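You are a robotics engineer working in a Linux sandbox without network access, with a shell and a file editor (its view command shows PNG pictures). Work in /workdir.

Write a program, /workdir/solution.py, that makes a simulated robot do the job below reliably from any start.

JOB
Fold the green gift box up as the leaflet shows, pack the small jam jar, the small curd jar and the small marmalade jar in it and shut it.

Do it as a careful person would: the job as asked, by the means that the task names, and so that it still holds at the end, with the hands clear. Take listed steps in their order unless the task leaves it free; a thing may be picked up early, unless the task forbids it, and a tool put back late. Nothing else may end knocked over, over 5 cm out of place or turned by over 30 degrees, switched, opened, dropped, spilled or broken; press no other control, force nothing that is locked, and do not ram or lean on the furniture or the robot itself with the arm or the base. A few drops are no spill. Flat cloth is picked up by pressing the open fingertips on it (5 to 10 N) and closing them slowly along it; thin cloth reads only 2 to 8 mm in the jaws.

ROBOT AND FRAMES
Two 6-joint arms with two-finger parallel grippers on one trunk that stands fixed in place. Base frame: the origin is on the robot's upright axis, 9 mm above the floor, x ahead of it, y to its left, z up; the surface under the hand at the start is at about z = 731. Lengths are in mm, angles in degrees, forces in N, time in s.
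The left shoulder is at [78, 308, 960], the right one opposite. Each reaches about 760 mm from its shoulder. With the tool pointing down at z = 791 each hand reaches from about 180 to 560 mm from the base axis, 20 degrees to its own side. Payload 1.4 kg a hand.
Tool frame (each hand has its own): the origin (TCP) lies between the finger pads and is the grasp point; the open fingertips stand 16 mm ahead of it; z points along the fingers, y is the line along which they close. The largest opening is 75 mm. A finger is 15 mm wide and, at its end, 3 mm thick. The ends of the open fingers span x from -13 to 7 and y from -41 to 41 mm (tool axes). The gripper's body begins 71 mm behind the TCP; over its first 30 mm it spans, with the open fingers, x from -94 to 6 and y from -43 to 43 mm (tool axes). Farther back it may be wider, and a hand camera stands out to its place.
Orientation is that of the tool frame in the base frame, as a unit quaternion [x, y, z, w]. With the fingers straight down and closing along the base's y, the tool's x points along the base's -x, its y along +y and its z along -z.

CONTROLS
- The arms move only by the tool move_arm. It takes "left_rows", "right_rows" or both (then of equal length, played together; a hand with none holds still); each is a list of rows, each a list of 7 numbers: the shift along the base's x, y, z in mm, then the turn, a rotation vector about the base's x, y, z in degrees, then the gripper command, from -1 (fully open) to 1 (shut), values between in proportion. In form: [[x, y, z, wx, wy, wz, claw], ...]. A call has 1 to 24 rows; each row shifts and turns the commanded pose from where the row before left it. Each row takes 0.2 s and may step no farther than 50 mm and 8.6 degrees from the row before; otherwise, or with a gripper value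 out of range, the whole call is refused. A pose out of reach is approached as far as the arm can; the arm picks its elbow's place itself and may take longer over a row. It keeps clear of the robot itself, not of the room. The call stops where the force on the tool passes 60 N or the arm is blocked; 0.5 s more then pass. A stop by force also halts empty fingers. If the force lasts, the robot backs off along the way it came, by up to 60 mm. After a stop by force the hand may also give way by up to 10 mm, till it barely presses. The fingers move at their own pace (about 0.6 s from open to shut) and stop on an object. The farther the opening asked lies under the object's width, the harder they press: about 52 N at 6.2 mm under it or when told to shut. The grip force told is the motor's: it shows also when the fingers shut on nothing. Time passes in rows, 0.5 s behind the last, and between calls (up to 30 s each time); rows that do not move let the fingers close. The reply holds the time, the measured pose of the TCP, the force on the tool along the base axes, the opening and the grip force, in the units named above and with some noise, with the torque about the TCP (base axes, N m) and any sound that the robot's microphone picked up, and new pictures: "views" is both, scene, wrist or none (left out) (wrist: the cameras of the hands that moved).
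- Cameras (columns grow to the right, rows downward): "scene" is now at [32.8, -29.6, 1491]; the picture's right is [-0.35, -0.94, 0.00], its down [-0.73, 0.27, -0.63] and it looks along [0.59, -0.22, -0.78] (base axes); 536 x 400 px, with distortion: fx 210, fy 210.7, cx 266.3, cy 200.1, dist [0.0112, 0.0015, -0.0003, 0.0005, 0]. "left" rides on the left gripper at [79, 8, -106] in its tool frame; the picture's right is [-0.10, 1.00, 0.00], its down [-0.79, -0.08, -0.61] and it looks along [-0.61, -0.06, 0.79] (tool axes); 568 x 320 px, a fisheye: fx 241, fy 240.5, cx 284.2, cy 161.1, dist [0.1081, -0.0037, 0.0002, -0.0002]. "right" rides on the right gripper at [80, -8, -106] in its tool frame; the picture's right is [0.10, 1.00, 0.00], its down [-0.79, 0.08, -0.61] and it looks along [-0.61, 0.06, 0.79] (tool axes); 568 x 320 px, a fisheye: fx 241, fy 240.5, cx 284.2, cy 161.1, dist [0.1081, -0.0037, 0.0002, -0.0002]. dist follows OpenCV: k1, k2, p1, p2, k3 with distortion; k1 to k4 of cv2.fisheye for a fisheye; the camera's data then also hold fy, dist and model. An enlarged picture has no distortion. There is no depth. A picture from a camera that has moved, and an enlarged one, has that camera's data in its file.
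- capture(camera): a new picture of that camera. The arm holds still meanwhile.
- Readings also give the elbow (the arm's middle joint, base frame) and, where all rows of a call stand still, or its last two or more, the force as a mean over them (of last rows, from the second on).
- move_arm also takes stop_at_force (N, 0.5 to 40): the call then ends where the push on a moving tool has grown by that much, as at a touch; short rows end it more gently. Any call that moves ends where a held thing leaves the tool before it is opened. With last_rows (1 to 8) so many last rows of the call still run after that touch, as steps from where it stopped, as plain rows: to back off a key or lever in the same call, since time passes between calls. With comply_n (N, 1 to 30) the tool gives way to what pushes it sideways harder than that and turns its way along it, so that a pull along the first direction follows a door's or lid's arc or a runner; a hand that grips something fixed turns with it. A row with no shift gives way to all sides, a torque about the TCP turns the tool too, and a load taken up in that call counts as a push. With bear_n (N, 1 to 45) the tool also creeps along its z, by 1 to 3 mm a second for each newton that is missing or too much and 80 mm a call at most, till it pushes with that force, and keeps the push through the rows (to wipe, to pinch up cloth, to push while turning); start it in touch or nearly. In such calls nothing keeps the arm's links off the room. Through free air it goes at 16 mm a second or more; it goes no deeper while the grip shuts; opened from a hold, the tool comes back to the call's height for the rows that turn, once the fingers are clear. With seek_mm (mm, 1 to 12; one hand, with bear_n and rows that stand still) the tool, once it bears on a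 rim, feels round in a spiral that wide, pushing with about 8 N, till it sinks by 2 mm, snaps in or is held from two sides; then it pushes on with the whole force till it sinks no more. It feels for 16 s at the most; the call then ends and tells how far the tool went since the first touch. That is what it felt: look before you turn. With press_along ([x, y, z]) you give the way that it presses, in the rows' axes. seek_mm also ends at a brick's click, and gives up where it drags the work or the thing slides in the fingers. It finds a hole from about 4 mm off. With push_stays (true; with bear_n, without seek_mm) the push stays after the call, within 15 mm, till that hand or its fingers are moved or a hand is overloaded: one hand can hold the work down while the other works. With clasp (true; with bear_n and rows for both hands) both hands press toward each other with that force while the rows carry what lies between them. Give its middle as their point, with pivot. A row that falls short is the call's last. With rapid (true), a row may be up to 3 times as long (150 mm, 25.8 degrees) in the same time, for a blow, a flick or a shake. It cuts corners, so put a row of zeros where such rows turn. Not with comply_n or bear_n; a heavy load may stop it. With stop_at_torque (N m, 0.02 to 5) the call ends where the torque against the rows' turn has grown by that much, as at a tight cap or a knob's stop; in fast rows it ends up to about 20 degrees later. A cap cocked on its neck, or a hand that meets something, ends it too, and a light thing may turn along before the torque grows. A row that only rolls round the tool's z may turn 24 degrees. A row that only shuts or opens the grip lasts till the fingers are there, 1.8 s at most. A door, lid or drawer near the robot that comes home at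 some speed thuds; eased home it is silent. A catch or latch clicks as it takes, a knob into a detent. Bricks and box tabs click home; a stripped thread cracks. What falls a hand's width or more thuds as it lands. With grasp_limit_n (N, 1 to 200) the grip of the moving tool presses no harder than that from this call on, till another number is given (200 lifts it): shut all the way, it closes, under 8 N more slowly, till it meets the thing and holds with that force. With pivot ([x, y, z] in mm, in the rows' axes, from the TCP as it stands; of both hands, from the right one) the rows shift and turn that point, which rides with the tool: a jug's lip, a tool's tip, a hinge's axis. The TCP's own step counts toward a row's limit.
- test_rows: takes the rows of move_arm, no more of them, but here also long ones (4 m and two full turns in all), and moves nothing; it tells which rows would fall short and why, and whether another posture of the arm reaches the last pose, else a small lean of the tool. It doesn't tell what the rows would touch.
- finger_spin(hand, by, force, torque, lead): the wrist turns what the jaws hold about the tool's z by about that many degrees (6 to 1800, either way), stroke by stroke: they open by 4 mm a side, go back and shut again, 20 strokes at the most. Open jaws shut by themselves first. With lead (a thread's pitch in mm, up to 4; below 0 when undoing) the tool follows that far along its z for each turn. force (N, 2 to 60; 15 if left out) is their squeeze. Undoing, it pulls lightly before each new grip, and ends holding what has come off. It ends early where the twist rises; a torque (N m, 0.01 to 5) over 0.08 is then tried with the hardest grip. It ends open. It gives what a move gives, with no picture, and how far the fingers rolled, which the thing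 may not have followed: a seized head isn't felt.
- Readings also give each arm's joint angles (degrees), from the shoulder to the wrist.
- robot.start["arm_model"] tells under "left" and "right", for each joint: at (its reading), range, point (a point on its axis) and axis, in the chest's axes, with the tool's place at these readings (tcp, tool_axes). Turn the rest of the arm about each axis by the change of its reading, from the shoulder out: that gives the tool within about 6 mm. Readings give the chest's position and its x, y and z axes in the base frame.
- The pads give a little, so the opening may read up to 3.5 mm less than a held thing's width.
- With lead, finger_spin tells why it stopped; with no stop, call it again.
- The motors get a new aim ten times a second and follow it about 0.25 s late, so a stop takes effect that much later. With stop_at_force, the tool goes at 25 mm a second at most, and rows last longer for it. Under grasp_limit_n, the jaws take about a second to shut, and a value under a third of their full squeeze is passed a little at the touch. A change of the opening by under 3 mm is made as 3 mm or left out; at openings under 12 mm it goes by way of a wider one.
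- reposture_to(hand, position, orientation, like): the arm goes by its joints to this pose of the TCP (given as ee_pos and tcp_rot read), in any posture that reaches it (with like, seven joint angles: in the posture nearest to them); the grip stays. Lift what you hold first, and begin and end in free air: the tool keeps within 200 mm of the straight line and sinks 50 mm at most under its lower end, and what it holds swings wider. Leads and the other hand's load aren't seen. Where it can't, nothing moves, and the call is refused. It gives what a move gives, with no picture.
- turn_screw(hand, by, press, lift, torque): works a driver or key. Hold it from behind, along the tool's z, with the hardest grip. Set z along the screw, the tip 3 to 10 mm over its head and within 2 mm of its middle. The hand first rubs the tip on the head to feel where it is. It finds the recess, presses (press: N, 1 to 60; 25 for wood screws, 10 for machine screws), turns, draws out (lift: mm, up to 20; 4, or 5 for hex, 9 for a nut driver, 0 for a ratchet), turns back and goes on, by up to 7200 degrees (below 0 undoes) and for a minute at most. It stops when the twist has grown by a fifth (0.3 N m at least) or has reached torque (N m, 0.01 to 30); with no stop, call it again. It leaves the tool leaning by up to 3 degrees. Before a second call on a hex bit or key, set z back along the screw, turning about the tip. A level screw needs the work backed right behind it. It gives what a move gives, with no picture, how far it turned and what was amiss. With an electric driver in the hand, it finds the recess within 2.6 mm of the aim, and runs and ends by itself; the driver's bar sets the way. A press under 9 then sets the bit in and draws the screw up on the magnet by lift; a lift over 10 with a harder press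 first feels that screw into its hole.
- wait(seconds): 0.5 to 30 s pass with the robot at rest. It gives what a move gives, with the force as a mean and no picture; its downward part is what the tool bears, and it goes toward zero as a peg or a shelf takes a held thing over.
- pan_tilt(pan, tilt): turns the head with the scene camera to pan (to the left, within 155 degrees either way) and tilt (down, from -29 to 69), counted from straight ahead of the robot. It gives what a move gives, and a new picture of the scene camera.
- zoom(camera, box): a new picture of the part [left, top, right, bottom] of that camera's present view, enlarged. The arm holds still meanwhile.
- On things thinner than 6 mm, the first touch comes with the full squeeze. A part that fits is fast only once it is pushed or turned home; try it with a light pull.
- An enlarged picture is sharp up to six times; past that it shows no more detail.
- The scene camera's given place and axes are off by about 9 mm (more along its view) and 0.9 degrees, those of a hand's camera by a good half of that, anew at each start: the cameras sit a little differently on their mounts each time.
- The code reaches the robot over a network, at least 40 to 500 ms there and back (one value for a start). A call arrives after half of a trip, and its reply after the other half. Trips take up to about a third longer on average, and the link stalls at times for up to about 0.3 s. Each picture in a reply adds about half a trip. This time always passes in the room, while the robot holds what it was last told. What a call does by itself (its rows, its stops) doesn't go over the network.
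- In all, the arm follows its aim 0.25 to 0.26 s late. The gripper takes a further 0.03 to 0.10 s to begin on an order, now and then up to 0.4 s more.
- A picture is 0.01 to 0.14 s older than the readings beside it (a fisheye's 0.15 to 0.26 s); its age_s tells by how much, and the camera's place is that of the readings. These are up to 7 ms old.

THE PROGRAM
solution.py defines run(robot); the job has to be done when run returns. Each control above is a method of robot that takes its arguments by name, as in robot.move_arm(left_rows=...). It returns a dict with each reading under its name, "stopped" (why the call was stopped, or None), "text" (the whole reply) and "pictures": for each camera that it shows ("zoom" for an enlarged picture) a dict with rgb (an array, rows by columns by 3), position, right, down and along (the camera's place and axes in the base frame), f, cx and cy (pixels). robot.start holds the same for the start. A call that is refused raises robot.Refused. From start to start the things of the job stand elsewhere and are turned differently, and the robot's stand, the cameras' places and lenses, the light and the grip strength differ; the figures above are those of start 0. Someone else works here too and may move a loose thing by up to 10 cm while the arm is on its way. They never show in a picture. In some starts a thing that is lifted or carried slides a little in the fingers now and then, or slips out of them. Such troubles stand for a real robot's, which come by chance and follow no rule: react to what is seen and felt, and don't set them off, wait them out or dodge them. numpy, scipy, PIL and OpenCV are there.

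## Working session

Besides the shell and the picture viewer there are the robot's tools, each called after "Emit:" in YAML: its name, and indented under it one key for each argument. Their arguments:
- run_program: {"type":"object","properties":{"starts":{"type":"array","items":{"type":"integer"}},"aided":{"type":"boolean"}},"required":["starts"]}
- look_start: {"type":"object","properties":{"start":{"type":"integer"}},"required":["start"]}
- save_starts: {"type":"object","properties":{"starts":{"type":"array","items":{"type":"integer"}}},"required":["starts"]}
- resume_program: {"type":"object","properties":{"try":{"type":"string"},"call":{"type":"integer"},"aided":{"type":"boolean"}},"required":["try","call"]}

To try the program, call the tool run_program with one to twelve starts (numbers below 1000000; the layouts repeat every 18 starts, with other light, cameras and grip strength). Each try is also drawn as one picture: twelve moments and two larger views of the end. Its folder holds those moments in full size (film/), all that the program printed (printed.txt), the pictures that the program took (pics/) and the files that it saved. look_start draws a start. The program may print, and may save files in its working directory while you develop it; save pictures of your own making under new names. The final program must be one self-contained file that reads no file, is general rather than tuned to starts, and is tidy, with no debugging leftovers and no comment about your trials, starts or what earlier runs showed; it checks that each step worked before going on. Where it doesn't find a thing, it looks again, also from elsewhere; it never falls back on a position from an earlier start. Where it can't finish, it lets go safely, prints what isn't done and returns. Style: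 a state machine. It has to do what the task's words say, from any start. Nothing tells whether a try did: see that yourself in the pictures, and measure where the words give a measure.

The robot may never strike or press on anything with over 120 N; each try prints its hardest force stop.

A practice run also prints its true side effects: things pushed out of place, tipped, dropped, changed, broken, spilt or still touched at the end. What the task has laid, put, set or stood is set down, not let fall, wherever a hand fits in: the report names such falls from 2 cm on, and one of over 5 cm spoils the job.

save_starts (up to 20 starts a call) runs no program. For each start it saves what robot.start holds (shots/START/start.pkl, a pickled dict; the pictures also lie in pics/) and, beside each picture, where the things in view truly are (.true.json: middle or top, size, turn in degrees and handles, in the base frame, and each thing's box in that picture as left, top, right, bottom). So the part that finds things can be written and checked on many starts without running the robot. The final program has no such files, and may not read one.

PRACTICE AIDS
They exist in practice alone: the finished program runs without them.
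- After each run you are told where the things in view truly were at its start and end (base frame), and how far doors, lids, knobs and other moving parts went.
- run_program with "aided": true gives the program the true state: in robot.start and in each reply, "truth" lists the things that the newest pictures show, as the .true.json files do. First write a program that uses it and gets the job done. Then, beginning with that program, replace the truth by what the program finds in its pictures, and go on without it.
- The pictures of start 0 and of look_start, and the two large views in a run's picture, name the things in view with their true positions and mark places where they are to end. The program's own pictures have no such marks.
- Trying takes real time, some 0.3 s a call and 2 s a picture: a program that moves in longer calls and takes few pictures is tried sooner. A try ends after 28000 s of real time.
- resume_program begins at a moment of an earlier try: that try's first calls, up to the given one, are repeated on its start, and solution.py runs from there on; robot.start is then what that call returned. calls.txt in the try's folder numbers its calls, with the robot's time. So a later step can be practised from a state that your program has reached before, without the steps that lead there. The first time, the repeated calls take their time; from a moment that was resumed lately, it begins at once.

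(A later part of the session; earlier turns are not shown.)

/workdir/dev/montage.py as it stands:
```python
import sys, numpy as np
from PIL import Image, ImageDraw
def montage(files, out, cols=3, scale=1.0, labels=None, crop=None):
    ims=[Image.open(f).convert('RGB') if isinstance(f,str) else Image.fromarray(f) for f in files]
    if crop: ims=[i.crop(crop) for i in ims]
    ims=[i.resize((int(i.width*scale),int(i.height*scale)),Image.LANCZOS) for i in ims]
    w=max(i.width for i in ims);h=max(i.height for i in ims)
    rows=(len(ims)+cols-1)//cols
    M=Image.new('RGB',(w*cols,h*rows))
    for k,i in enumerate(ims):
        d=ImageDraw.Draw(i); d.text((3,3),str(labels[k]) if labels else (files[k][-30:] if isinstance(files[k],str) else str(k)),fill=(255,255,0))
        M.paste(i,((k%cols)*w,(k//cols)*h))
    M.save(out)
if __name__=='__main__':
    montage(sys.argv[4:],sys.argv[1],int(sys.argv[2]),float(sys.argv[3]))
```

```bash
cd /workdir && cat src/i_jars.py src/d_table.py && ls runs/165_start124 runs/165_start124/pics
```

```text
# ---------------------------------------------------------------- jars

JAR_COUNT, JAR_GRIP = 3, 25
SLOTS = {"left": [(0, -3), (-50, 10), (50, 10)], "right": [(0, -3), (50, 10), (-50, 10)]}
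PACKING_ROOM = at_height(both_halves([(130, -90), (170, 110), (110, 220)]), 0)


def hand_for(point):
    return "left" if point[1] > 0 else "right"


def in_box(rig, jar):
    return np.all(abs(carry(inverse(rig.box), jar.middle)[:2]) < (HALF_X, HALF_Y))


def spots_in_box(rig, jars):
    return [carry(inverse(rig.box), jar.middle)[:2] for jar in jars if jar.upright and in_box(rig, jar)][:JAR_COUNT]


def slots_for(spots):
    return min(itertools.permutations(SLOTS["left"], len(spots)), key=lambda slots: np.sum(np.subtract(slots, spots) ** 2))


def jars_on_table(job):
    """The middles of the jars that stand outside the box. If the hands hide one, they wait elsewhere."""
    rig, table, jars = job.rig, job.table, []

    def with_those_in(picture, camera):
        seen = [jar for jar in find_jars(picture, camera, rig.box[2, 3])
                if table.margin(jar.middle) > 0 and jar.middle[0] < 850]
        job.filled = max(job.filled, set(slots_for(spots_in_box(rig, seen))), key=len)
        return distinct(jars + [jar for jar in seen if not in_box(rig, jar)])

    def missing():
        return sum(jar.upright for jar in jars) + len(job.filled) < JAR_COUNT

    for waiting in ((), (330, 230, 40)):
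        rig.travel({hand: aside(rig, hand, *waiting) for hand in HANDS})
        for along in np.linspace(table.ends[0], table.ends[1] - 500, 3):
            strip = list(itertools.product((0, 520), (along, along + 500), rig.box[2:3, 3]))
            picture = rig.close_up(carry(table.frame, strip))
            jars = with_those_in(picture, rig.head_camera(picture))
        for hand in HANDS:
            if missing():
                jars = with_those_in(*rig.view(hand))
        if not missing():
            break
    require(len(jars) + len(job.filled) >= JAR_COUNT, "a jar isn't in view")
    return [jar.middle for jar in jars[:JAR_COUNT - len(job.filled)]]


def grasp_comfort(table, hand, pose, others):
    """How far a hand that is round a jar stays from its limits, the leaflet and the other jars."""
    fingers = carry(pose, list(itertools.product((6, -25), (-42, 42), (0,))) + [(6, 0, -25), (-50, 0, -45)])
    gaps = [np.linalg.norm(fingers - other, axis=1).min() - 30 for other in others]
    corners = carry(pose, HAND_CORNERS)
    return min(comfort(hand, pose), comfort(hand, up(pose, 60)), table.leaflet_gap(corners).min() - 5,
               corners[:, 2].min() - pose[2, 3] + JAR_HEIGHT / 2, *gaps)


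def jar_grasp(table, hand, middle, others, destination):
    """The plainest grasp, in the base frame, that is comfortable here and at destination(grasp, middle)."""
    def merit(way):
        pose = leaning(hand, middle + 7 * Z, *way) @ frame((5, 0, 8))
        least = min(grasp_comfort(table, hand, end, others) for end in (pose, destination(pose, middle)))
        return 10 * min(least, 12) - abs(way[0] - 8) - abs(way[1]) / 6 - 150 * abs(pose[2, 1]), pose

    return max(map(merit, itertools.product(range(-45, 66, 5), range(-90, 91, 15))), key=lambda pair: pair[0])[1]


def sight_jar(rig, hand, middle, others):
    """Where the hand's camera sees the jar near middle. The size that it sees tells the hand's true height."""
    picture, camera = rig.view(hand)
    seen = [jar.middle for jar in find_jars(picture, camera, rig.box[2, 3])
            if np.linalg.norm(jar.middle - middle) < 130 and not in_box(rig, jar)
            and all(np.linalg.norm(jar.middle - other) > 30 for other in others)]
    require(seen, "the jar has gone")
    rough = min(seen, key=lambda point: np.linalg.norm(point - middle))
    exact = ranged(picture, camera, rough)
    if exact is None or abs(exact[2] - rough[2]) > 25:
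        return rough
    rig.trim[hand][2] += rough[2] - exact[2]
    return vec(*exact[:2], rough[2])


def take_jar(rig, table, hand, middle, others, destination):
    """Grips the jar that was seen at middle. Returns the hand's pose now and at the destination."""
    for _ in range(4):
        pose = jar_grasp(table, hand, middle, others, destination)
        rig.travel({hand: Goal(inverse(rig.box) @ up(pose, 60), FULL_OPENING)}, grasp_limit_n=200)
        before, middle = middle, sight_jar(rig, hand, middle, others)
        if np.linalg.norm(middle - before) < 12:
            break
    pose = shifted(pose, *(middle - before))
    rig.go(hand, inverse(rig.box) @ up(pose, 35))
    rig.settle(hand, tolerance=2)
    rig.go(hand, inverse(rig.box) @ pose, speed=80)
    require(abs(rig.lag(hand)[2]) < 8, "the fingers have met something")
    rig.go(hand, Goal(inverse(rig.box) @ pose, 0), grasp_limit_n=JAR_GRIP, rest=5)
    require_jar(rig, hand)
    return inverse(rig.box) @ pose, inverse(rig.box) @ destination(pose, middle)


def holds_jar(rig, hand):
    return rig.opening[hand] == 0 and 34 < rig.width(hand) < 48


def require_jar(rig, hand):
    require(holds_jar(rig, hand), f"the {hand} hand holds no jar")


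def set_down(rig, hand, pose, clear, tolerance=20):
    rig.go(hand, Goal(pose, push=-2 * Z), speed=50)
    require_jar(rig, hand)
    require(rig.lag(hand)[2] > -tolerance, "the jar has met something on its way down")
    rig.go(hand, Goal(pose, 53), None, None, up(pose, clear), grasp_limit_n=200)


@contextlib.contextmanager
def carrying(rig, hand, origin):
    """Whatever goes wrong on the way, a jar that is still held is stood back where it was."""
    try:
        yield
    except Trouble:
        if holds_jar(rig, hand):
            rig.go(hand, *[up(pose, 100 - pose[2, 3]) for pose in (rig.pose(hand), origin)], up(origin, 25))
            set_down(rig, hand, origin, 60)
        raise


def parking_spot(table, room, middle, others):
    spots = at_height(GRID[::4, ::4].reshape(-1, 2), middle[2])
    spots = spots[(table.margin(spots) > 55) & (table.leaflet_gap(spots) > 70) & (spots[:, 0] > 300)]
    spots = [spot for spot in spots if hand_for(spot) == hand_for(middle) and room(spot) > 10
             and all(np.linalg.norm(spot - other) > 100 for other in others)]
    require(spots, "there is no room for a jar")
    return min(spots, key=lambda spot: np.linalg.norm(spot - middle) - 10 * min(room(spot), 35))


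def move_jar(rig, table, middle, spot, others):
    hand = hand_for(middle)

    def destination(grasp, middle):
        swing = outward(hand, spot)[0] - outward(hand, middle)[0]
        return about(spot, swing * Z) @ shifted(grasp, *(spot - middle))

    here, there = take_jar(rig, table, hand, middle, others, destination)
    crossing = any(np.linalg.norm(np.linspace(middle, spot, 20) - other, axis=1).min() < 80 for other in others)
    with carrying(rig, hand, here):
        rig.go(hand, *[up(end, 60 if crossing else 24) for end in (here, there)])
        set_down(rig, hand, there, 60)


def park_jars(job, area, reach):
    """Stands the jars outside an area and within a reach of the shoulders. Returns their middles."""
    def room(middle):
        return min(reach - outward(hand_for(middle), middle)[1], gap_to(area, middle) - 30)

    for _ in range(3 * JAR_COUNT):
        jars = jars_on_table(job)
        if all(room(middle) > 0 for middle in jars):
            return jars
        middle, *others = sorted(jars, key=lambda middle: (room(middle) > 0, -abs(middle[1])))
        move_jar(job.rig, job.table, middle, parking_spot(job.table, room, middle, others), others)
    raise Trouble("a jar is still in the way")


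def clear_jars(job):
    park_jars(job, work_area(job.table, job.rig.box, job.plan), 630)


def pack_jar(job, middle, others):
    rig, hand = job.rig, hand_for(middle)
    side, slot = 1 if hand == "right" else -1, next(slot for slot in SLOTS[hand] if slot not in job.filled)

    def destination(grasp, middle):
        closing = math.degrees(math.atan2(grasp[1, 1], grasp[0, 1]))
        return rig.box @ frame((*slot, BOARD + JAR_HEIGHT / 2), turn((-90 * side - closing) * Z)) @ shifted(grasp, *-middle)

    here, inside = take_jar(rig, job.table, hand, middle, others, destination)
    halfway = frame((220 * side, -10, 115), between(here, inside, 0.6)[:3, :3])
    with carrying(rig, hand, here):
        rig.go(hand, up(here, 60), halfway, up(inside, 85))
        require_jar(rig, hand)
        rig.look(hand)
        rig.go(hand, up(inside, 72), up(inside, 48), speed=80)
        rig.settle(hand, tolerance=2)
        set_down(rig, hand, inside, 90, tolerance=12)
    job.filled.add(slot)
    rig.go(hand, beside(hand))


def shift_jar(rig, spot, slot):
    hand, side = ("right", 1) if spot[0] > 0 else ("left", -1)
    here, there = (sided(hand, hand_pose((side * x + 3, np.clip(y, -17, 17), 29), 180, (8, -y / 3))) for x, y in (spot, slot))
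    rig.travel({hand: beside(hand)})
    rig.travel({hand: Goal(up(here, 60), 56)})
    rig.look(hand)
    rig.go(hand, up(here, 42))
    rig.settle(hand, tolerance=2)
    rig.go(hand, Goal(here, push=-Z), speed=40)
    rig.go(hand, Goal(here, 0), grasp_limit_n=JAR_GRIP, rest=5)
    require_jar(rig, hand)
    rig.go(hand, up(here, 9), up(there, 9), speed=50)
    rig.settle(hand, tolerance=2)
    set_down(rig, hand, there, 85)
    rig.go(hand, beside(hand))


def arrange_jars(job):
    """Stands packed jars back in their slots. Elsewhere they would be in the way of the next jar, a wing or the flap."""
    rig = job.rig
    for _ in range(2 * len(job.filled)):
        rig.look("scene")
        picture = rig.close_up(carry(rig.box, np.concatenate(box_outlines(rig.folds))))
        spots = spots_in_box(rig, find_jars(picture, rig.head_camera(picture), rig.box[2, 3] + BOARD))
        slots = slots_for(spots)
        job.filled = max(set(slots), job.filled, key=len)
        astray = [(spot, slot) for spot, slot in zip(spots, slots) if abs(spot[0] - slot[0]) > 7.5 or spot[1] < -19]
        if not astray:
            return
        shift_jar(rig, *min(astray, key=lambda pair: abs(pair[1][0])))
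        rig.travel({hand: aside(rig, hand) for hand in HANDS})


def pack_jars(job):
    for _ in range(2 * JAR_COUNT):
        jars = park_jars(job, [hull(carry(job.rig.box, PACKING_ROOM))], 520)
        arrange_jars(job)
        if not jars:
            return
        hands = [hand_for(middle) for middle in jars]
        jars.sort(key=lambda middle: (-hands.count(hand_for(middle)), abs(middle[1])))
        pack_jar(job, jars[0], jars[1:])
    raise Trouble("a jar is still outside")


# ---------------------------------------------------------------- the table and what is on it

TABLE_GUESS = 735.0  # height of the table top until it has been measured
CELL = 5.0
GRID = np.stack(np.meshgrid(np.arange(50, 1000, CELL), np.arange(-800, 800, CELL), indexing="ij"), -1)
IN_FRONT = (abs(GRID - (500, 0)) < (200, 450)).all(-1)
JAR_RADIUS, JAR_HEIGHT, LABEL_RADIUS = 21.5, 40.0, 14.5


def top_view(picture, camera, height):
    """The colours of GRID at a height, and which of its cells the picture holds."""
    points = carry(inverse(camera), at_height(GRID.reshape(-1, 2), height))
    pixels = picture.project(points).reshape(GRID.shape)
    return picture.colours(pixels), picture.holds(pixels, 1)


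def seen_at(picture, camera, pixels, height):
    """The points at a height that the pixels show."""
    rays = picture.rays(pixels) @ camera[:3, :3].T
    return camera[:3, 3] + rays * (height - camera[2, 3]) / np.minimum(rays[:, 2:], -0.2)


def colours_in_front(picture):
    rgb, held = top_view(picture, picture.pose, TABLE_GUESS)
    return rgb[held & IN_FRONT]


def white_balance(picture):
    """The gains that make the table top a light grey."""
    rgb = colours_in_front(picture)
    level = np.percentile(rgb.mean(1), 85)
    rgb = rgb[rgb.max(1) < 250]
    white = np.median(rgb[rgb.min(1) >= np.percentile(rgb.min(1), 90)], 0)
    return 205 / level * white.mean() / white


def card_greenness(pictures):
    rgb = np.concatenate([colours_in_front(picture) for picture in pictures])
    values = greenness(rgb[rgb[:, 1] > 60])
    return float(np.median(np.r_[values[values > 0.06], CARD_GREEN]))


def grown(mask, cells):
    return cv2.dilate(mask.astype(np.uint8), cv2.getStructuringElement(cv2.MORPH_ELLIPSE, (2 * cells + 1,) * 2))


def draw_box(place, folds, eye, size, corner):
    """What the box hides of the table from an eye, on a map whose first cell lies at corner."""
    drawn = np.zeros(size, np.uint8)
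    for outline in box_outlines(folds):
        rays = carry(place, outline) - eye
        cells = (eye[:2] + rays[:, :2] * (place[2, 3] - eye[2]) / rays[:, 2:] - corner) / CELL
        cv2.fillPoly(drawn, [np.round(cells[:, ::-1] * 8).astype(np.int32)], 1, shift=3)
    return drawn


def find_box(picture, camera, folds, near, reach, swing):
    """The box's likeliest place within reach (mm) and swing (degrees) of near, after the area that speaks for it."""
    rgb, held = top_view(picture, camera, near[2, 3])
    votes = np.where(picture.is_card(rgb), 1, -1 * (rgb.max(-1) > 90)) * held
    votes, best, place = np.pad(votes.astype(np.float32), 66), 0.0, near
    within = (np.linalg.norm(GRID - near[:2, 3], axis=-1) < reach).astype(np.uint8)
    for angle in range(-swing, swing + 1, 3):
        turned = near @ frame(axes=turn(angle * Z))
        shape = draw_box(turned, folds, camera[:3, 3], (133, 133), near[:2, 3] - 66 * CELL)
        scores = cv2.matchTemplate(votes, (2.0 * shape - grown(shape, 4)).astype(np.float32), cv2.TM_CCORR)
        _, score, _, (column, row) = cv2.minMaxLoc(scores, within)
        if score > max(best, 0.4 * shape.sum()):
            best, place = score, frame((*GRID[row, column], near[2, 3]), turned[:3, :3])
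    return best, place


class Table:
    """The table's near edge, its ends and the leaflet that stands on it.

    Its frame has x pointing across the table from the near edge, and y along that edge.
    """

    def __init__(self, picture, camera, blank):
        rgb, held = top_view(picture, camera, blank[2, 3])
        shown = held & (grown(draw_box(blank, {}, camera[:3, 3], held.shape, GRID[0, 0]), 3) == 0)
        rgb, cells = cv2.blur(rgb, (3, 3))[shown], at_height(GRID[shown], 0)
        grey = np.ptp(rgb, axis=1) < 0.08 * rgb.max(1) + 8
        votes = np.where(grey | (rgb.min(1) > 175), rgb.min(1) > 115, -1)
        marks = np.arange(-1000, 1000, CELL)

        def near_edge(angle):
            counts = np.histogram(cells @ vec(cos(angle), sin(angle), 0), marks, weights=votes)[0]
            rise = np.convolve(counts, [1] * 5 + [-1] * 5, "same")
            return rise.max(), marks[rise.argmax()] + 5, angle

        _, distance, angle = max(map(near_edge, range(-50, 51)))
        self.frame = frame(axes=turn(angle * Z)) @ frame(distance * X)
        depth, along, _ = carry(inverse(self.frame), cells).T
        band = (depth > 15) & (depth < 400)
        total = np.cumsum(np.histogram(along[band], marks, weights=np.minimum(votes, 0.3)[band])[0] - 0.1)
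        last = np.argmax(total - np.minimum.accumulate(total))
        self.ends = marks[np.argmin(total[:last + 1]) + 1], marks[last]
        drawn = picture.is_card(rgb) & (depth > 250) & (along > self.ends[0] + 150) & (along < self.ends[1] - 150)
        self.leaflet = None
        if drawn.sum() > 50:
            foot = np.percentile(depth[drawn], 2)
            right, left = np.percentile(along[drawn & (depth < foot + 110)], (1, 99))
            self.leaflet = foot - 40, right - 35, left + 55

    def margin(self, points):
        """How far points of the base frame lie inside the table's edges."""
        depth, along, _ = carry(inverse(self.frame), points).T
        return np.minimum(depth, np.minimum(along - self.ends[0], self.ends[1] - along))

    def leaflet_gap(self, points):
        depth, along, _ = carry(inverse(self.frame), points).T
        foot, right, left = self.leaflet or (np.inf, 0, 0)
        return np.maximum(foot - depth, np.maximum(right - along, along - left))


class Jar(NamedTuple):
    middle: np.ndarray
    hue: float
    upright: bool  # the round label on its lid is seen lying level
    fit: float


def circle_through(points):
    """The centre of the circle that fits points of a plane, and their distances from it."""
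    centre = np.linalg.lstsq(at_height(2 * points, 1.0), (points ** 2).sum(1), rcond=None)[0][:2]
    return centre, np.linalg.norm(points - centre, axis=1)


def jar_outline(picture, camera, middle):
    ring = [(JAR_RADIUS * cos(angle), JAR_RADIUS * sin(angle)) for angle in range(0, 360, 15)]
    rims = np.concatenate([at_height(ring, z) for z in (-JAR_HEIGHT / 2, JAR_HEIGHT / 2)])
    return cv2.convexHull(picture.project(carry(inverse(camera), middle + rims)).astype(np.float32))


def jar_of_patch(picture, camera, height, patch, holes, hue):
    """The jar that a coloured patch with holes would be."""
    def middle_of(outline):
        moments = cv2.moments(outline)
        pixel = vec(moments["m10"], moments["m01"]) / (moments["m00"] + 1e-9)
        return seen_at(picture, camera, pixel, height + JAR_HEIGHT / 2)[0]

    seen = cv2.convexHull(patch.astype(np.float32))
    middle, upright = middle_of(seen), False
    middle += middle - middle_of(jar_outline(picture, camera, middle))
    for hole in holes:
        centre, radii = circle_through(seen_at(picture, camera, hole, height + JAR_HEIGHT)[:, :2])
        if abs(radii.mean() - LABEL_RADIUS) < 3.5 and radii.std() < 1.2:
            middle, upright = vec(*centre, height + JAR_HEIGHT / 2), True
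    expected = jar_outline(picture, camera, middle)
    common, _ = cv2.intersectConvexConvex(seen, expected)
    return Jar(middle, hue, upright, common / (cv2.contourArea(seen) + cv2.contourArea(expected) - common))


def find_jars(picture, camera, height):
    """The red, orange and yellow jars that stand at a height."""
    hue, saturation, value = cv2.split(cv2.cvtColor(cv2.GaussianBlur(picture.rgb, (3, 3), 0), cv2.COLOR_RGB2HSV))
    jars = []
    for tint, least in itertools.product(range(-36, 69, 8), (0.2, 0.33, 0.46)):
        mask = (abs(wrap(hue - tint)) < 13) & (saturation > least) & (saturation * value > 16)
        contours, tree = cv2.findContours(mask.astype(np.uint8), cv2.RETR_CCOMP, cv2.CHAIN_APPROX_NONE)
        large = [(index, contour) for index, contour in enumerate(contours) if cv2.contourArea(contour) > 60]
        for index, patch in large:
            if tree[0, index, 3] < 0:
                holes = [hole for number, hole in large if tree[0, number, 3] == index]
                tone = float(np.median(wrap(hue[patch[:, 0, 1], patch[:, 0, 0]])))
                jars.append(jar_of_patch(picture, camera, height, patch, holes, tone))
    return distinct([jar for jar in jars if jar.fit > (0.25 if jar.upright else 0.55)])


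def ranged(picture, camera, middle):
    """Where a jar that is taken to be at middle is, by the size of the label on its lid; None without one."""
    spokes, steps = vec(*[(cos(angle), sin(angle), 0) for angle in range(0, 360, 10)]), np.arange(9, 20, 0.3)
    eye, top = camera[:3, 3], middle + JAR_HEIGHT / 2 * Z
    for _ in range(3):
        pixels = picture.project(carry(inverse(camera), top + np.kron(spokes, steps[:, None])))
        red, _, blue = picture.colours(pixels).T
        radii, _ = steepest_rise((red - 1.3 * blue).reshape(len(spokes), -1), steps)
        rim = (top + spokes * radii[:, None])[:, :2]
        for count in (36, 30, 26, 26):
            centre, radii = circle_through(rim[:count])
            rim = rim[np.argsort(abs(np.linalg.norm(rim - centre, axis=1) - np.median(radii)))]
        top = eye + (vec(*centre, top[2]) - eye) * LABEL_RADIUS / radii.mean()
    return top - JAR_HEIGHT / 2 * Z if radii.std() < 0.5 else None


def distinct(jars):
    """The best sighting of each jar, best first."""
    kept = []
    for jar in sorted(jars, key=lambda jar: -jar.fit - jar.upright):
        if all(np.linalg.norm(jar.middle - other.middle) > 35 for other in kept):
            kept.append(jar)
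    return kept
runs/165_start124:
calls.txt
film
film.png
pics
printed.txt
solution.py

runs/165_start124/pics:
000_left.json
000_left.png
000_right.json
000_right.png
000_scene.json
000_scene.png
001_scene.json
001_scene.png
003_scene.json
003_scene.png
004_zoom.json
004_zoom.png
005_scene.json
005_scene.png
007_left.json
007_left.png
008_right.json
008_right.png
011_zoom.json
011_zoom.png
012_zoom.json
012_zoom.png
013_zoom.json
013_zoom.png
014_left.json
014_left.png
015_right.json
015_right.png
018_zoom.json
018_zoom.png
019_zoom.json
019_zoom.png
020_zoom.json
020_zoom.png
021_left.json
021_left.png
022_right.json
022_right.png
032_scene.json
032_scene.png
033_zoom.json
033_zoom.png
035_zoom.json
035_zoom.png
036_zoom.json
036_zoom.png
037_zoom.json
037_zoom.png
038_left.json
038_left.png
039_right.json
039_right.png
042_zoom.json
042_zoom.png
043_zoom.json
043_zoom.png
044_zoom.json
044_zoom.png
045_left.json
045_left.png
047_right.json
047_right.png
057_scene.json
057_scene.png
058_zoom.json
058_zoom.png
060_zoom.json
060_zoom.png
061_zoom.json
061_zoom.png
062_zoom.json
062_zoom.png
063_left.json
063_left.png
064_right.json
064_right.png
067_zoom.json
067_zoom.png
068_zoom.json
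068_zoom.png
069_zoom.json
069_zoom.png
070_left.json
070_left.png
071_right.json
071_right.png
081_scene.json
081_scene.png
082_zoom.json
082_zoom.png
084_zoom.json
084_zoom.png
085_zoom.json
085_zoom.png
086_zoom.json
086_zoom.png
087_left.json
087_left.png
088_right.json
088_right.png
091_zoom.json
091_zoom.png
092_zoom.json
092_zoom.png
093_zoom.json
093_zoom.png
094_left.json
094_left.png
095_right.json
095_right.png
```

View /workdir/runs/165_start124/film.png

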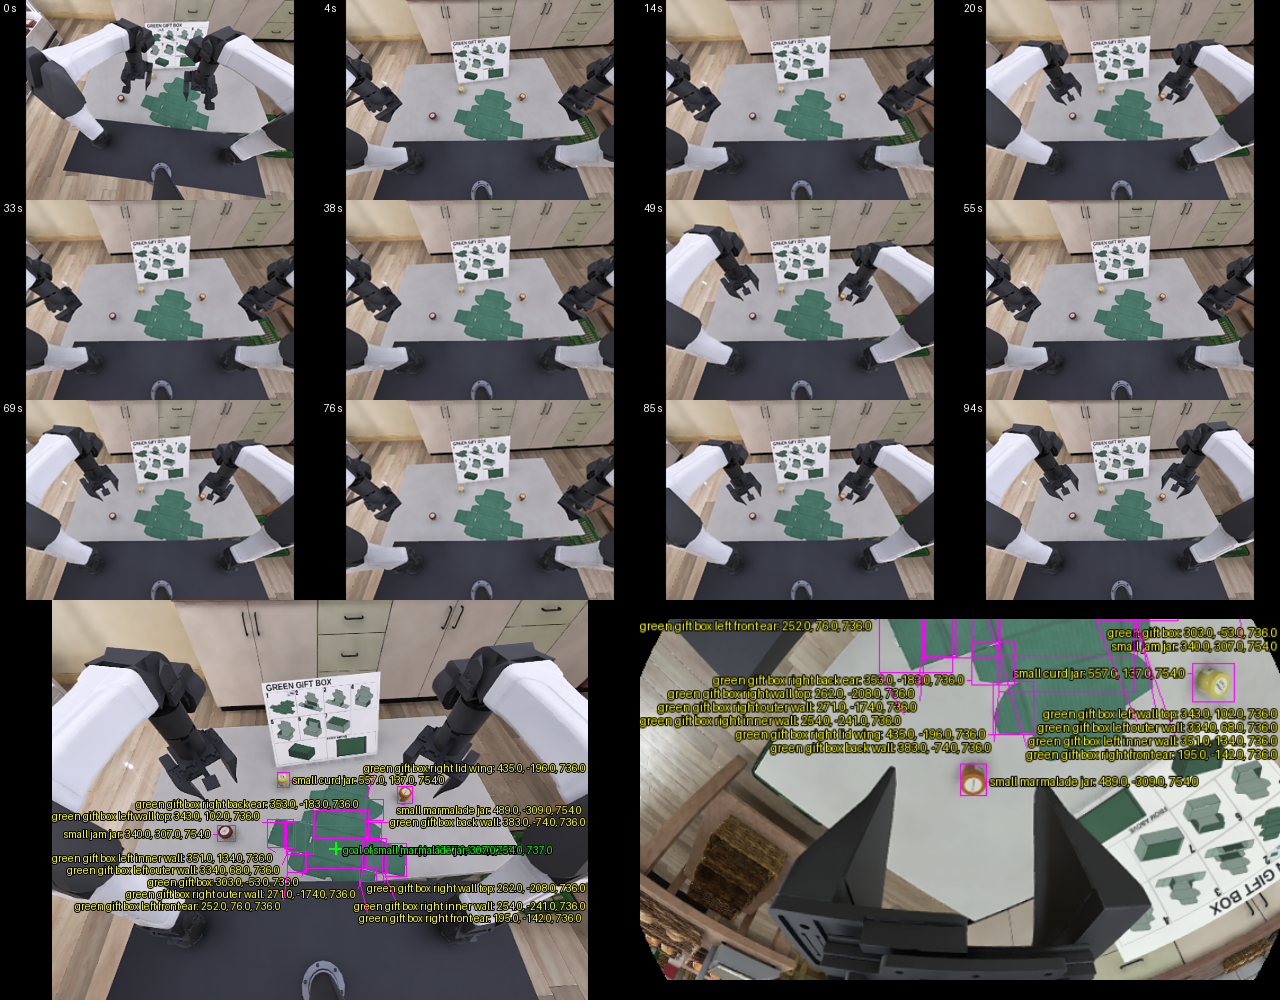

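```bash
cd /workdir && cat dev/jb.py; cat src/e_rig.py src/b_cam.py; cat dev/h.py
```

```text
exec(open('/workdir/dev/off.py').read())
import os;os.chdir('/tmp');exec(open('/workdir/dev/h.py').read());print=builtins.print
class R: start={}
def cases(pats):
  for run in sorted(sum([glob.glob(f'/workdir/runs/{p}*') for p in pats],[])):
    try:
        S=pickle.load(open(run+'/states.pkl','rb'));k=[k for k in S if S[k][0]=='CLEAR'][0]
        job=unpack(R,S[k][1])
    except Exception as e: continue
    line=[l for l in open(run+'/log.txt') if l.startswith('STATE') and 'CLEAR' in l][0]
    T={n:np.array(eval(v)) for n,v in re.findall(r'(jam|cur|mar)(\[[^]]*\])',line)}
    zs=[f for f in sorted(glob.glob(run+'/pics/*zoom.json'))][1:4];ps=[]
    for f in zs:
        d=json.load(open(f));d['rgb']=cv2.imread(f[:-4]+'png')[...,::-1];ps.append(Picture(d,job.rig.gains['scene'],job.rig.card))
    yield run.split('/')[-1],job,T,ps
if __name__=='__main__':
  for name,job,T,ps in cases(sys.argv[1:]):
    r=job.rig;js=[]
    for p in ps: js+=[j for j in find_jars(p,r.head_camera(p),r.box[2,3]) if job.table.margin(j.middle)>0 and j.middle[0]<850]
    js=distinct(js);out=[]
    for j in js:
        n=min(T,key=lambda n:np.linalg.norm(T[n]-j.middle));e=np.linalg.norm((T[n]-j.middle)[:2])
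        out.append((n if e<30 else f'FALSE{j.middle[:2].round()}')+f" h{j.hue:.0f} {'U' if j.upright else '-'}{j.fit:.2f}")
    print(name,np.round(job.table.ends).astype(int),round(np.ptp(job.table.ends)),*out[:5],sep=' | ')


# ---------------------------------------------------------------- where things truly are

class Estimate:
    """Kalman filter over the box's place, each arm's errors and the head camera's error."""

    BOX = slice(0, 4)  # x, y, table height, heading
    PART = {"left": slice(4, 22), "right": slice(22, 40), "scene": slice(40, 46)}
    # joint offsets, sag of three joints, fingertip shift, shoulder shift, shoulder turn
    ARM_SPREAD = [1, 1, 1, 3, 3, 3] + [0.7] * 3 + [1.2] * 3 + [7] * 3 + [0.6] * 3
    SLACK = vec(0.8, 0.8, 0.5, 0.15, 0.15, 0.15)  # the part of a camera's error that isn't modelled

    def __init__(self):
        self.values = np.r_[0, 0, TABLE_GUESS, np.zeros(43)]
        self.covariance = np.diag(vec(0, 0, 12, 0, *self.ARM_SPREAD * 2, 6, 6, 8, 0.6, 0.6, 0.6) ** 2)

    def box(self, values=None):
        x, y, z, angle = (self.values if values is None else values)[self.BOX]
        return frame((x, y, z), turn(angle * Z))

    def box_may_have_moved(self, shift, angle):
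        self.covariance[self.BOX, self.BOX] += np.diag(vec(shift, shift, 0, angle) ** 2)

    def true_pose(self, part, read, values=None):
        """The true pose of a hand, or of the head camera, that is read as given."""
        e = (self.values if values is None else values)[self.PART[part]]
        if part == "scene":
            return nudged(read, e)
        q = joints_for(part, read)
        if q is None:
            return read
        links = link_frames(part, q)
        hand = (links[5][:3, 3] + links[6][:3, 3]) / 2
        across = links[0][:3, 0]
        levers = [(hand - links[joint][:3, 3]) @ across / 400 for joint in (1, 2, 3)]
        q = q + e[:6] + vec(0, *(e[6:9] * levers), 0, 0)
        return frame(e[12:15]) @ about(SHOULDER[part], e[15:18]) @ link_frames(part, q)[-1] @ frame(e[9:12])

    def reading_for(self, hand, pose):
        """The reading at which the hand truly has the pose."""
        read = pose
        for _ in range(3):
            read = nudged(read, difference(pose, self.true_pose(hand, read)))
        return read

    def updated(self, view_of, fit):
        """The estimate after a picture, that picture's camera in the box frame, and its fit.

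        view_of(values) gives that camera, fit(camera, its covariance) fits it to the picture.
        """
        camera = view_of(self.values)
        jacobian = np.column_stack([difference(view_of(self.values + 0.01 * step), camera) / 0.01
                                    for step in np.eye(len(self.values))])
        prior = jacobian @ self.covariance @ jacobian.T + np.diag(self.SLACK ** 2)
        found = fit(camera, prior)
        gain = self.covariance @ jacobian.T @ np.linalg.inv(prior)
        covariance = self.covariance - gain @ (prior - found.covariance[:6, :6]) @ gain.T
        after = Estimate()
        after.values, after.covariance = self.values + gain @ found.change[:6], (covariance + covariance.T) / 2
        return after, nudged(camera, found.change), found


# ---------------------------------------------------------------- the robot

MOST_ROWS = 24
PICTURE_AGE = 0.4  # seconds after which a hand's camera shows where the hand has come to rest
LOAD_LEFT = 0.15  # the share of its push that an arm keeps when its aim is reset to its reading


class Goal(NamedTuple):
    """A pose of the fingertips in the box frame, an opening, and what to exert there (N, N m)."""
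    pose: np.ndarray
    opening: float = None
    push: np.ndarray = np.zeros(3)
    twist: np.ndarray = np.zeros(3)


def as_goal(goal):
    return goal if isinstance(goal, Goal) else Goal(goal)


class Rig:
    """The robot, moved and watched in the frame of the box."""

    def __init__(self, robot):
        self.robot = robot
        self.reply = robot.start
        self.estimate = Estimate()
        self.folds = dict.fromkeys(PANELS, 0.0)
        self.aim = {hand: self.reading(hand) for hand in HANDS}
        self.opening = {hand: self.width(hand) for hand in HANDS}
        self.goal = dict.fromkeys(HANDS)
        self.wanted = {hand: joints_for(hand, self.aim[hand]) for hand in HANDS}
        self.lead = {hand: np.zeros(6) for hand in HANDS}
        self.trim = {hand: np.zeros(6) for hand in HANDS}
        pictures = robot.start["pictures"]
        self.gains = {camera: white_balance(Picture(data)) for camera, data in pictures.items()}
        pictures = {camera: Picture(data, self.gains[camera]) for camera, data in pictures.items()}
        self.card = card_greenness(pictures.values())
        self.overview = pictures["scene"]
        self.nominal_mount = {hand: inverse(self.reading(hand)) @ pictures[hand].pose for hand in HANDS}
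        self.mount = {hand: calibrate_mount(pictures[hand], self.nominal_mount[hand], self.width(hand))[0]
                      for hand in HANDS}

    def call(self, control, **arguments):
        try:
            reply = getattr(self.robot, control)(**arguments)
        except self.robot.Refused as refusal:
            raise Trouble(f"{control} was refused: {refusal}") from refusal
        if "left_ee_pos" in reply:
            self.reply = reply
        return reply

    # -- what the arms feel

    def reading(self, hand):
        axes = Rotation.from_quat(self.reply[f"{hand}_tcp_rot"]).as_matrix()
        return frame(self.reply[f"{hand}_ee_pos"], axes) @ TIP

    def width(self, hand):
        return self.reply[f"{hand}_grip_width"]

    @property
    def box(self):
        return self.estimate.box()

    def pose_at(self, hand, read):
        """The hand's true pose in the box frame at a reading."""
        return inverse(self.box) @ nudged(self.estimate.true_pose(hand, read), self.trim[hand])

    def pose(self, hand):
        return self.pose_at(hand, self.reading(hand))

    def lag(self, hand):
        """From the fingertips to their goal."""
        return self.goal[hand].pose[:3, 3] - self.pose(hand)[:3, 3]

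    # -- moving

    def joints(self, hand, pose):
        """The joint readings at which the hand truly has the pose, leant a little where the arm needs it."""
        pose = nudged(self.box @ pose, -self.trim[hand])
        across = unit(np.cross(pose[:3, 3] - SHOULDER[hand], Z))
        for lean, axis in itertools.product(sorted(range(-12, 13, 2), key=abs), (across, 0.75 * Z)):
            q = joints_for(hand, self.estimate.reading_for(hand, about(pose[:3, 3], lean * axis) @ pose))
            if q is not None and np.all((LOWEST < q) & (q < HIGHEST)) and q[2] > FOREARM_BEND + 18:
                return q
        raise Trouble(f"the {hand} hand can't reach its place")

    def aim_for(self, hand, goal):
        """What to command so that the soft joints, led by their friction, meet the goal."""
        q = self.joints(hand, goal.pose)
        step, self.wanted[hand] = q - self.wanted[hand], q
        self.lead[hand] += np.minimum(abs(step), 1) * (np.sign(step) * FRICTION - self.lead[hand])
        levers, axes = tip_levers(hand, q) @ self.box[:3, :3]
        return link_frames(hand, q + self.lead[hand] + (levers @ goal.push + axes @ goal.twist) / STIFFNESS)[-1]

    def move(self, paths, speed=150.0, rest=0, **options):
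        """Moves hands together, each through its list of goals or poses; with None it waits a turn.

        rest is a number of still rows at the end; options go to move_arm.
        """
        tracks = {hand: [(self.aim[hand], self.opening[hand])] for hand in paths}
        for goals in itertools.zip_longest(*paths.values()):
            legs, count = {}, 1
            for hand, goal in zip(paths, goals):
                aim, opening = before = tracks[hand][-1]
                if goal is not None:
                    goal = self.goal[hand] = as_goal(goal)
                    aim, opening = self.aim_for(hand, goal), opening if goal.opening is None else goal.opening
                legs[hand] = (*before, aim, opening)
                change = difference(aim, before[0])
                count = max(count, math.ceil(np.linalg.norm(change[:3]) / (0.2 * speed)),
                            math.ceil(np.linalg.norm(change[3:]) / min(7.0, speed / 10)))
            for hand, (a, was, b, now) in legs.items():
                tracks[hand] += [(between(a, b, t), was + (now - was) * t) for t in np.arange(1, count + 1) / count]
        steps = [dict(zip(paths, step)) for step in zip(*[track[1:] + track[-1:] * rest for track in tracks.values()])]
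        while steps:
            steps = self.play(steps, options)

    def play(self, steps, options):
        """Sends the first of the steps, each an aim and an opening for some hands, and returns those still to be made."""
        rows = {f"{hand}_rows": [] for hand in steps[0]}
        for step in steps[:MOST_ROWS]:
            for hand, (aim, self.opening[hand]) in step.items():
                before = self.aim[hand] @ inverse(TIP)
                change = difference(aim @ inverse(TIP), before)
                change /= max(1, np.linalg.norm(change[:3]) / 49, np.linalg.norm(change[3:]) / 8.5)
                claw = np.clip(1 - 2 * self.opening[hand] / FULL_OPENING, -1, 1)
                rows[f"{hand}_rows"].append(np.round([*change, claw], 4).tolist())
                self.aim[hand] = nudged(before, change) @ TIP
        reply = self.call("move_arm", **rows, **options)
        if reply["stopped"]:
            return self.after_stop(steps, reply["stopped"])
        short = re.search(r"(left|right) hand out of reach.*?row (\d+).*?short by ([\d.]+) mm", reply["text"])
        return self.after_shortfall(steps, short[1], int(short[2]), float(short[3])) if short else steps[MOST_ROWS:]

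    def pressing(self, hand):
        return self.goal[hand] is not None and self.goal[hand].push.any()

    def after_stop(self, steps, reason):
        """A stop resets the aims of both arms, so that a hand which was pressing has to take up its push again."""
        lost_touch = re.search(r"row (\d+).*left the tool", reason)
        count = max(1, int(lost_touch[1]) - 1) if lost_touch else 1
        idle = {hand: (self.aim[hand], self.opening[hand]) for hand in HANDS if hand not in steps[0]}
        for hand, (aim, _) in (idle | steps[count - 1]).items():
            self.aim[hand] = between(self.reading(hand), aim, LOAD_LEFT if lost_touch else 0)
        require(lost_touch, f"a move was stopped: {reason}")
        if any(map(self.pressing, idle)):
            return [idle | step for step in 3 * [steps[count - 1]] + steps[count:]]
        return steps[count:]

    def after_shortfall(self, steps, hand, count, distance):
        """A call ends with the row in which a hand falls short."""
        for side, (aim, opening) in steps[count - 1].items():
            self.aim[side], self.opening[side] = aim, opening
        if not self.pressing(hand):
            self.aim[hand] = self.reading(hand)
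        require(distance < 10, f"the {hand} hand can't reach its place")
        return steps[count:]

    def go(self, hand, *goals, **options):
        self.move({hand: goals}, **options)

    def travel(self, goals, **options):
        """Takes hands through free air to their goals, turning each joint evenly and without sinking."""
        paths = {}
        for hand, goal in goals.items():
            ends = self.pose(hand), as_goal(goal).pose
            postures = np.linspace(joints_for(hand, self.reading(hand)), self.joints(hand, ends[1]), 5)[1:-1]
            poses = [self.pose_at(hand, link_frames(hand, q)[-1]) for q in postures]
            lowest = min(end[2, 3] for end in ends)
            paths[hand] = [up(pose, max(0, lowest - pose[2, 3])) for pose in poses] + [goal]
        self.move(paths, speed=200, **options)
        for hand in goals:
            self.arrive(hand)

    def arrive(self, hand):
        """Where a hand comes to rest in free air tells how far the robot's aim has drifted from the one kept here."""
        drift = difference(self.reading(hand), link_frames(hand, self.wanted[hand])[-1])
        size = np.linalg.norm(drift[:3])
        self.aim[hand] = nudged(self.aim[hand], drift * np.interp(size, (2, 8), (0.25, 0.9)))
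        require(size < 30, f"something is in the {hand} arm's way")

    def settle(self, *hands, tolerance=1.2):
        """Brings hands that are in free air closer to their goals."""
        for _ in range(4):
            off = [hand for hand in hands if np.linalg.norm(self.lag(hand)) > tolerance]
            if not off:
                return
            require(max(np.linalg.norm(self.lag(hand)) for hand in off) < 20, "something is in a hand's way")
            for hand in off:
                self.wanted[hand] = self.joints(hand, self.goal[hand].pose)
                self.lead[hand] += np.clip(self.wanted[hand] - joints_for(hand, self.reading(hand)), -1.5, 1.5)
            self.move({hand: [self.goal[hand]] for hand in off})

    # -- looking

    def picture(self, camera, control="capture", **arguments):
        if control != "pan_tilt":
            arguments["camera"] = camera
        if camera in HANDS:
            time.sleep(PICTURE_AGE)
        pictures = self.call(control, **arguments)["pictures"]
        return Picture(pictures["zoom" if control == "zoom" else camera], self.gains[camera], self.card)

    def close_up(self, points):
        """The head camera's enlarged picture of points in the base frame."""
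        whole = self.overview
        pixels = whole.project(carry(inverse(self.head_camera(whole)), points))
        corners = np.clip([pixels.min(0) - 8, pixels.max(0) + 8], 0, (whole.width, whole.height))
        return self.picture("scene", "zoom", box=corners.astype(int).ravel().tolist())

    def head_camera(self, picture):
        return self.estimate.true_pose("scene", picture.pose)

    def view(self, camera):
        """A new picture, and its camera's true pose."""
        picture = self.picture(camera)
        if camera == "scene":
            return picture, self.head_camera(picture)
        return picture, self.box @ self.pose(camera) @ self.mount[camera]

    def expect_box(self, shift, angle, place=None):
        """The box now stands at place, or where it stood, give or take shift and angle."""
        if place is not None:
            self.estimate.values[[0, 1, 3]] = *place[:2, 3], heading(place)
        self.estimate.box_may_have_moved(shift, angle)

    def look(self, camera, *free, doubt=5.0, otherwise=()):
        """Looks at the box and corrects its place, the camera's pose and the free folds.

        otherwise lists other folds that the box may have instead of the believed ones.
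        """
        if camera == "scene":
            picture = self.close_up(carry(self.box, np.concatenate(box_outlines(self.folds))))
            read, mount = picture.pose, np.eye(4)
        else:
            picture = self.picture(camera)
            read, mount = picture.pose @ inverse(self.nominal_mount[camera]), self.mount[camera]
        doubts = {name: 2.0 for name, angle in self.folds.items() if angle} | dict.fromkeys(free, doubt)

        def view_of(values):
            return inverse(self.estimate.box(values)) @ self.estimate.true_pose(camera, read, values) @ mount

        def trial(folds):
            def fit(pose, prior):
                whole = np.diag(np.r_[np.zeros(6), list(doubts.values())] ** 2)
                whole[:6, :6] = prior
                return fit_box(picture, pose, folds, list(doubts), whole)
            return (*self.estimate.updated(view_of, fit), folds)

        def merit(result):
            _, pose, found, folds = result
            fitted = folds | {name: folds[name] + change for name, change in zip(doubts, found.change[6:])}
            return found.share - stray_green(picture, pose, fitted) + 0.02 * (folds == self.folds)

        shapes = [self.folds | other for other in ({}, *otherwise)]
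        trials = list(map(trial, shapes))
        if max(found.share for _, _, found, _ in trials) < 0.7:
            self.expect_box(10, 5)
            trials += map(trial, shapes)
        estimate, pose, found, folds = max(trials, key=merit)
        if found.share < 0.5:
            raise Trouble("the box doesn't look as it should")
        self.estimate, self.folds = estimate, folds
        for name, change in zip(doubts, found.change[6:]):
            self.folds[name] += change
        if camera in HANDS:
            self.trim[camera] = difference(self.box @ pose @ inverse(mount), estimate.true_pose(camera, read))
        return found

    def glance(self, hand, *free, place=None):
        """Reads folds with a hand that is bent by its load. Returns the box's rough place, which isn't kept."""
        kept = copy.deepcopy((self.estimate, self.trim))
        self.expect_box(6, 2, place)
        try:
            self.look(hand, *free, doubt=8)
            return self.box
        finally:
            self.estimate, self.trim = kept


# ---------------------------------------------------------------- pictures

CARD_GREEN = 0.12  # the box's greenness until it has been measured


class Picture:
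    """A picture with its lens; pose is the camera's frame as the robot reads it.

    gains take out the camera's colour cast, card is the greenness of the box.
    """

    def __init__(self, data, gains=1.0, card=CARD_GREEN):
        self.card = card
        self.rgb = (np.asarray(data["rgb"]) * gains).astype(np.float32)
        self.height, self.width = self.rgb.shape[:2]
        axes = np.column_stack([data["right"], data["down"], data["along"]])
        self.pose = frame(data["position"], Rotation.from_matrix(axes).as_matrix())
        self.focal = vec(data["f"], data.get("fy", data["f"]))
        self.centre = vec(data["cx"], data["cy"])
        self.model = data.get("model")
        self.dist = np.asarray(data.get("dist", np.zeros(5)), float)

    def project(self, points):
        """Pixels of points given in the camera's frame."""
        x, y, z = np.asarray(points, float).T
        k = self.dist
        if self.model == "fisheye":
            radius = np.hypot(x, y) + 1e-9
            angle = np.minimum(np.arctan2(radius, z), 1.75)
            a2 = angle * angle
            scale = angle * (1 + a2 * (k[0] + a2 * (k[1] + a2 * (k[2] + a2 * k[3])))) / radius
            x, y = x * scale, y * scale
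        else:
            z = np.maximum(z, 1.0)
            x, y = np.clip(x / z, -4, 4), np.clip(y / z, -4, 4)
            r2 = x * x + y * y
            scale = 1 + r2 * (k[0] + r2 * (k[1] + r2 * k[4]))
            x, y = (x * scale + 2 * k[2] * x * y + k[3] * (r2 + 2 * x * x),
                    y * scale + 2 * k[3] * x * y + k[2] * (r2 + 2 * y * y))
        return np.stack([x, y], -1) * self.focal + self.centre

    def rays(self, pixels):
        """Unit directions, in the camera's frame, of the pixels."""
        pixels = np.asarray(pixels, float).reshape(-1, 1, 2)
        K = np.array([[self.focal[0], 0, self.centre[0]], [0, self.focal[1], self.centre[1]], [0, 0, 1]])
        undo = cv2.fisheye.undistortPoints if self.model == "fisheye" else cv2.undistortPoints
        rays = at_height(undo(pixels, K, self.dist)[:, 0], 1.0)
        return rays / np.linalg.norm(rays, axis=1, keepdims=True)

    def holds(self, pixels, margin):
        inside = np.all((pixels > margin) & (pixels < vec(self.width, self.height) - 1 - margin), -1)
        if self.model == "fisheye":
            inside &= np.linalg.norm((pixels - self.centre) / self.focal, axis=-1) < 1.2
        return inside

    def colours(self, pixels):
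        return sample(self.rgb, pixels)

    def is_card(self, rgb):
        return greenness(rgb) > 0.6 * self.card


def sample(image, pixels):
    """Values of the image at an array of pixels whose last axis is (column, row)."""
    pixels = np.asarray(pixels, np.float32)
    if pixels.ndim == 2:
        return sample(image, pixels[:, None])[:, 0]
    return cv2.remap(image, pixels[..., 0], pixels[..., 1], cv2.INTER_LINEAR, borderMode=cv2.BORDER_REPLICATE)


def greenness(rgb):
    """Well above 0 on the card, about 0 on anything grey."""
    r, g, b = np.moveaxis(rgb, -1, 0)
    return (g - 0.75 * r - 0.25 * b) / (g + r + 20.0)


def steepest_rise(profiles, offsets, allowed=True):
    """Where each row of profiles rises most, to a fraction of a step, and by how much."""
    rise = np.zeros_like(profiles)
    rise[:, 2:-2] = profiles[:, 4:] + profiles[:, 3:-1] - profiles[:, 1:-3] - profiles[:, :-4]
    best = np.clip(np.argmax(rise * allowed, 1), 1, len(offsets) - 2)
    rows = np.arange(len(profiles))
    before, peak, after = rise[rows, best - 1], rise[rows, best], rise[rows, best + 1]
    shift = np.clip(0.5 * (after - before) / np.maximum(2 * peak - before - after, 1e-6), -1, 1)
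    strength = (rise * allowed)[rows, best]
    return offsets[best] + shift * (offsets[1] - offsets[0]), strength


def solve(residuals, values, spread, tolerance, rounds=3):
    """Robust least squares; spread is how far each value is expected to lie from zero."""
    values = np.array(values, float)
    for _ in range(rounds):
        error = residuals(values)
        jacobian = np.column_stack([(residuals(values + 1e-2 * step) - error) / 1e-2
                                    for step in np.eye(len(values))])
        change = np.zeros(len(values))
        for _ in range(4):
            weight = 1 / (1 + ((error + jacobian @ change) / tolerance) ** 2) / tolerance ** 2
            information = jacobian.T @ (jacobian * weight[:, None]) + np.diag(1 / spread ** 2)
            change = -np.linalg.solve(information, jacobian.T @ (weight * error) + values / spread ** 2)
        values += change
    return values, np.linalg.inv(information)


import pickle, copy, os, sys, builtins, traceback, time
np.set_printoptions(precision=1,suppress=True,linewidth=200)
LOG=open('log.txt','w')
def log(*a): builtins.print(*a,file=LOG,flush=True)
def print(*a):
    log('!!',*a);builtins.print(*a)
    if sys.exc_info()[0] not in (None,Trouble): log('!! EXC',traceback.format_exc()[-900:])
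def tname(n): return n.replace('green gift box','').strip().replace('wall top','top').replace(' wall','').replace('lid wing','wing').replace('tuck ','')
SHORT=lambda n:''.join(w[0] for w in n.split()) if ' ' in n else n
TRACE={}
class Dev(Rig):
    def __init__(s,robot):
        s.n=0;s.T={};s.fresh={};Rig.__init__(s,robot);s.take(robot.start)
    def take(s,r):
        if r.get('truth'): s.fresh={tname(t['name']):t for t in r['truth']};s.T.update(s.fresh)
    def call(s,control,**a):
        s.n+=1;r=Rig.call(s,control,**a);s.take(r)
        odd=[l for l in r['text'].split('\n') if not l.startswith(('time_s','left_','right_','chest','head','left joints','right joints')) and control=='move_arm' and 'so far' not in l]
        odd+=[l for l in r['text'].split('\n') if any(w in l for w in ('click','sound','heard','thud')) and l not in odd]
        if odd or r.get('stopped'): log('  !',s.n,' | '.join(odd)[:420] or r.get('stopped'))
        return r
    def tr(s,cam='left'):
        s.call('capture',camera=cam);log('      >',s.n,s.state())
    def force(s,h):
        q=joints_for(h,s.reading(h));return np.linalg.lstsq(tip_levers(h,q)[0]@s.box[:3,:3]/STIFFNESS[:,None],joints_for(h,s.aim[h])-q,rcond=None)[0]
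    def who(s):
        f=sys._getframe(2)
        while f.f_code.co_name in('go','_go','move','travel','settle','work'): f=f.f_back
        return f.f_code.co_name
    def move(s,paths,**a):
        try: Rig.move(s,paths,**a)
        finally: log(f'   {s.n} m {s.who()}',*[f"{h[0].upper()}{s.pose(h)[:3,3].round().astype(int)} lag{s.lag(h).round().astype(int)} F{s.force(h).round().astype(int)} w{s.width(h):.1f}" for h in paths if s.goal[h]])
        if s.who() in TRACE: s.tr(TRACE[s.who()])
    def state(s):
        b=s.T.get('')
        return '' if not b else f"box {b['centre'][0]:.0f} {b['centre'][1]:.0f} {b['yaw']:.0f}"+(f" t{b['tilt']} " if b.get('tilt') else ' ')+' '.join(f"{SHORT(k)}={t['now']:.0f}" for k,t in s.fresh.items() if abs(t.get('now',0))>1.5)
    def look(s,camera,*free,**a):
        k=len(LOOKS);who=s.who()
        try: f=Rig.look(s,camera,*free,**a)
        except Trouble: log(f'  {s.n} LOST {who} #{k}',[L['out'][2:4] for L in LOOKS[k:]],s.state());raise
        b=s.T.get('');e=f"err{s.box[:2,3]-b['centre'][:2]} {wrap(heading(s.box)-b['yaw']):.1f}" if b else f'{s.box[:2,3].round()} {heading(s.box):.0f}'
        log(f'  {s.n} look {who} {camera[0]} #{k} {f.fitting}/{f.sought} {e}',*[f"{SHORT(k)}={s.folds[k]:.0f}"+(f"/{s.fresh[k]['now']:.0f}" if k in s.fresh else '') for k in s.folds if k in free or k in s.fresh and abs(s.fresh[k].get('now',0)-s.folds[k])>7])
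        return f
LOOKS=[];_fit_box=fit_box
def fit_box(picture,camera,folds,free,prior):
    out=_fit_box(picture,camera,folds,free,prior)
    if not hasattr(picture,'small'): picture.small={**picture.__dict__,'rgb':np.clip(picture.rgb,0,255).astype(np.uint8)}
    LOOKS.append(dict(pic=picture.small,camera=camera,folds=dict(folds),free=list(free),prior=prior,out=tuple(out)));return out
def pack(job):
    d={k:v for k,v in job.rig.__dict__.items() if k not in('robot','reply')}
    d['estimate']=dict(d['estimate'].__dict__);d['overview']={**d['overview'].__dict__,'rgb':None};d['goal']={h:g and tuple(g) for h,g in d['goal'].items()}
    return copy.deepcopy((d,job.table and job.table.__dict__,job.plan and tuple(job.plan),job.filled))
def obj(C,d): o=C.__new__(C);o.__dict__.update(d);return o
def unpack(robot,S):
    d,t,p,f=S;r=obj(Dev,d);r.estimate=obj(Estimate,d['estimate']);r.overview=obj(Picture,d['overview']);r.goal={h:g and Goal(*g) for h,g in d['goal'].items()}
    r.robot=robot;r.reply=robot.start;job=Job(r);job.table=obj(Table,t);job.plan=Plan(*p);job.filled=set(f);return job
def develop(robot,resume=None,until=None,most=99,at=None):
    if resume:
        name,S=pickle.load(open(f'/workdir/runs/{resume[0]}/states.pkl','rb'))[resume[1]];job,state=unpack(robot,S),State[at or name];job.done|=set(list(State)[:list(State).index(state)])
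    else: job,state=Job(Dev(robot)),State.SURVEY
    states={};r=job.rig;t0=time.process_time();job.states=states
    try:
        while state and sum(job.failures.values())<most:
            states[r.n]=state.name,pack(job);log('STATE',r.n,state.name,r.state(),*[f"{k[6:9]}{[round(x) for x in t['centre']]}{t['tilt'] or ''}" for k,t in r.T.items() if 'jar' in k and state.name in('CLEAR','PLACE','PACK','WINGS')])
            if state.name=='CLEAR': log('  plan',*[f'{p[:2,3]} {heading(p):.0f}' for p in job.plan],'table',round(np.linalg.norm(job.table.frame[:3,3])),round(heading(job.table.frame)),np.round(job.table.ends),np.round(job.table.leaflet or 0))
            if state.name==until: break
            state=job.step(state)
    except Exception: print(traceback.format_exc()[-600:])
    finally:
        pickle.dump(states,open('states.pkl','wb'));pickle.dump(LOOKS,open('looks.pkl','wb'));log('END',r.n,state,r.state(),f'cpu {time.process_time()-t0:.0f}')
    return job
```

```bash
cd /workdir && python3 dev/montage.py view/m.png 3 1 runs/165_start124/pics/005_scene.png runs/165_start124/pics/011_zoom.png runs/165_start124/pics/012_zoom.png runs/165_start124/pics/013_zoom.png runs/165_start124/pics/014_left.png runs/165_start124/pics/015_right.png
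```

```text
(no output)
```

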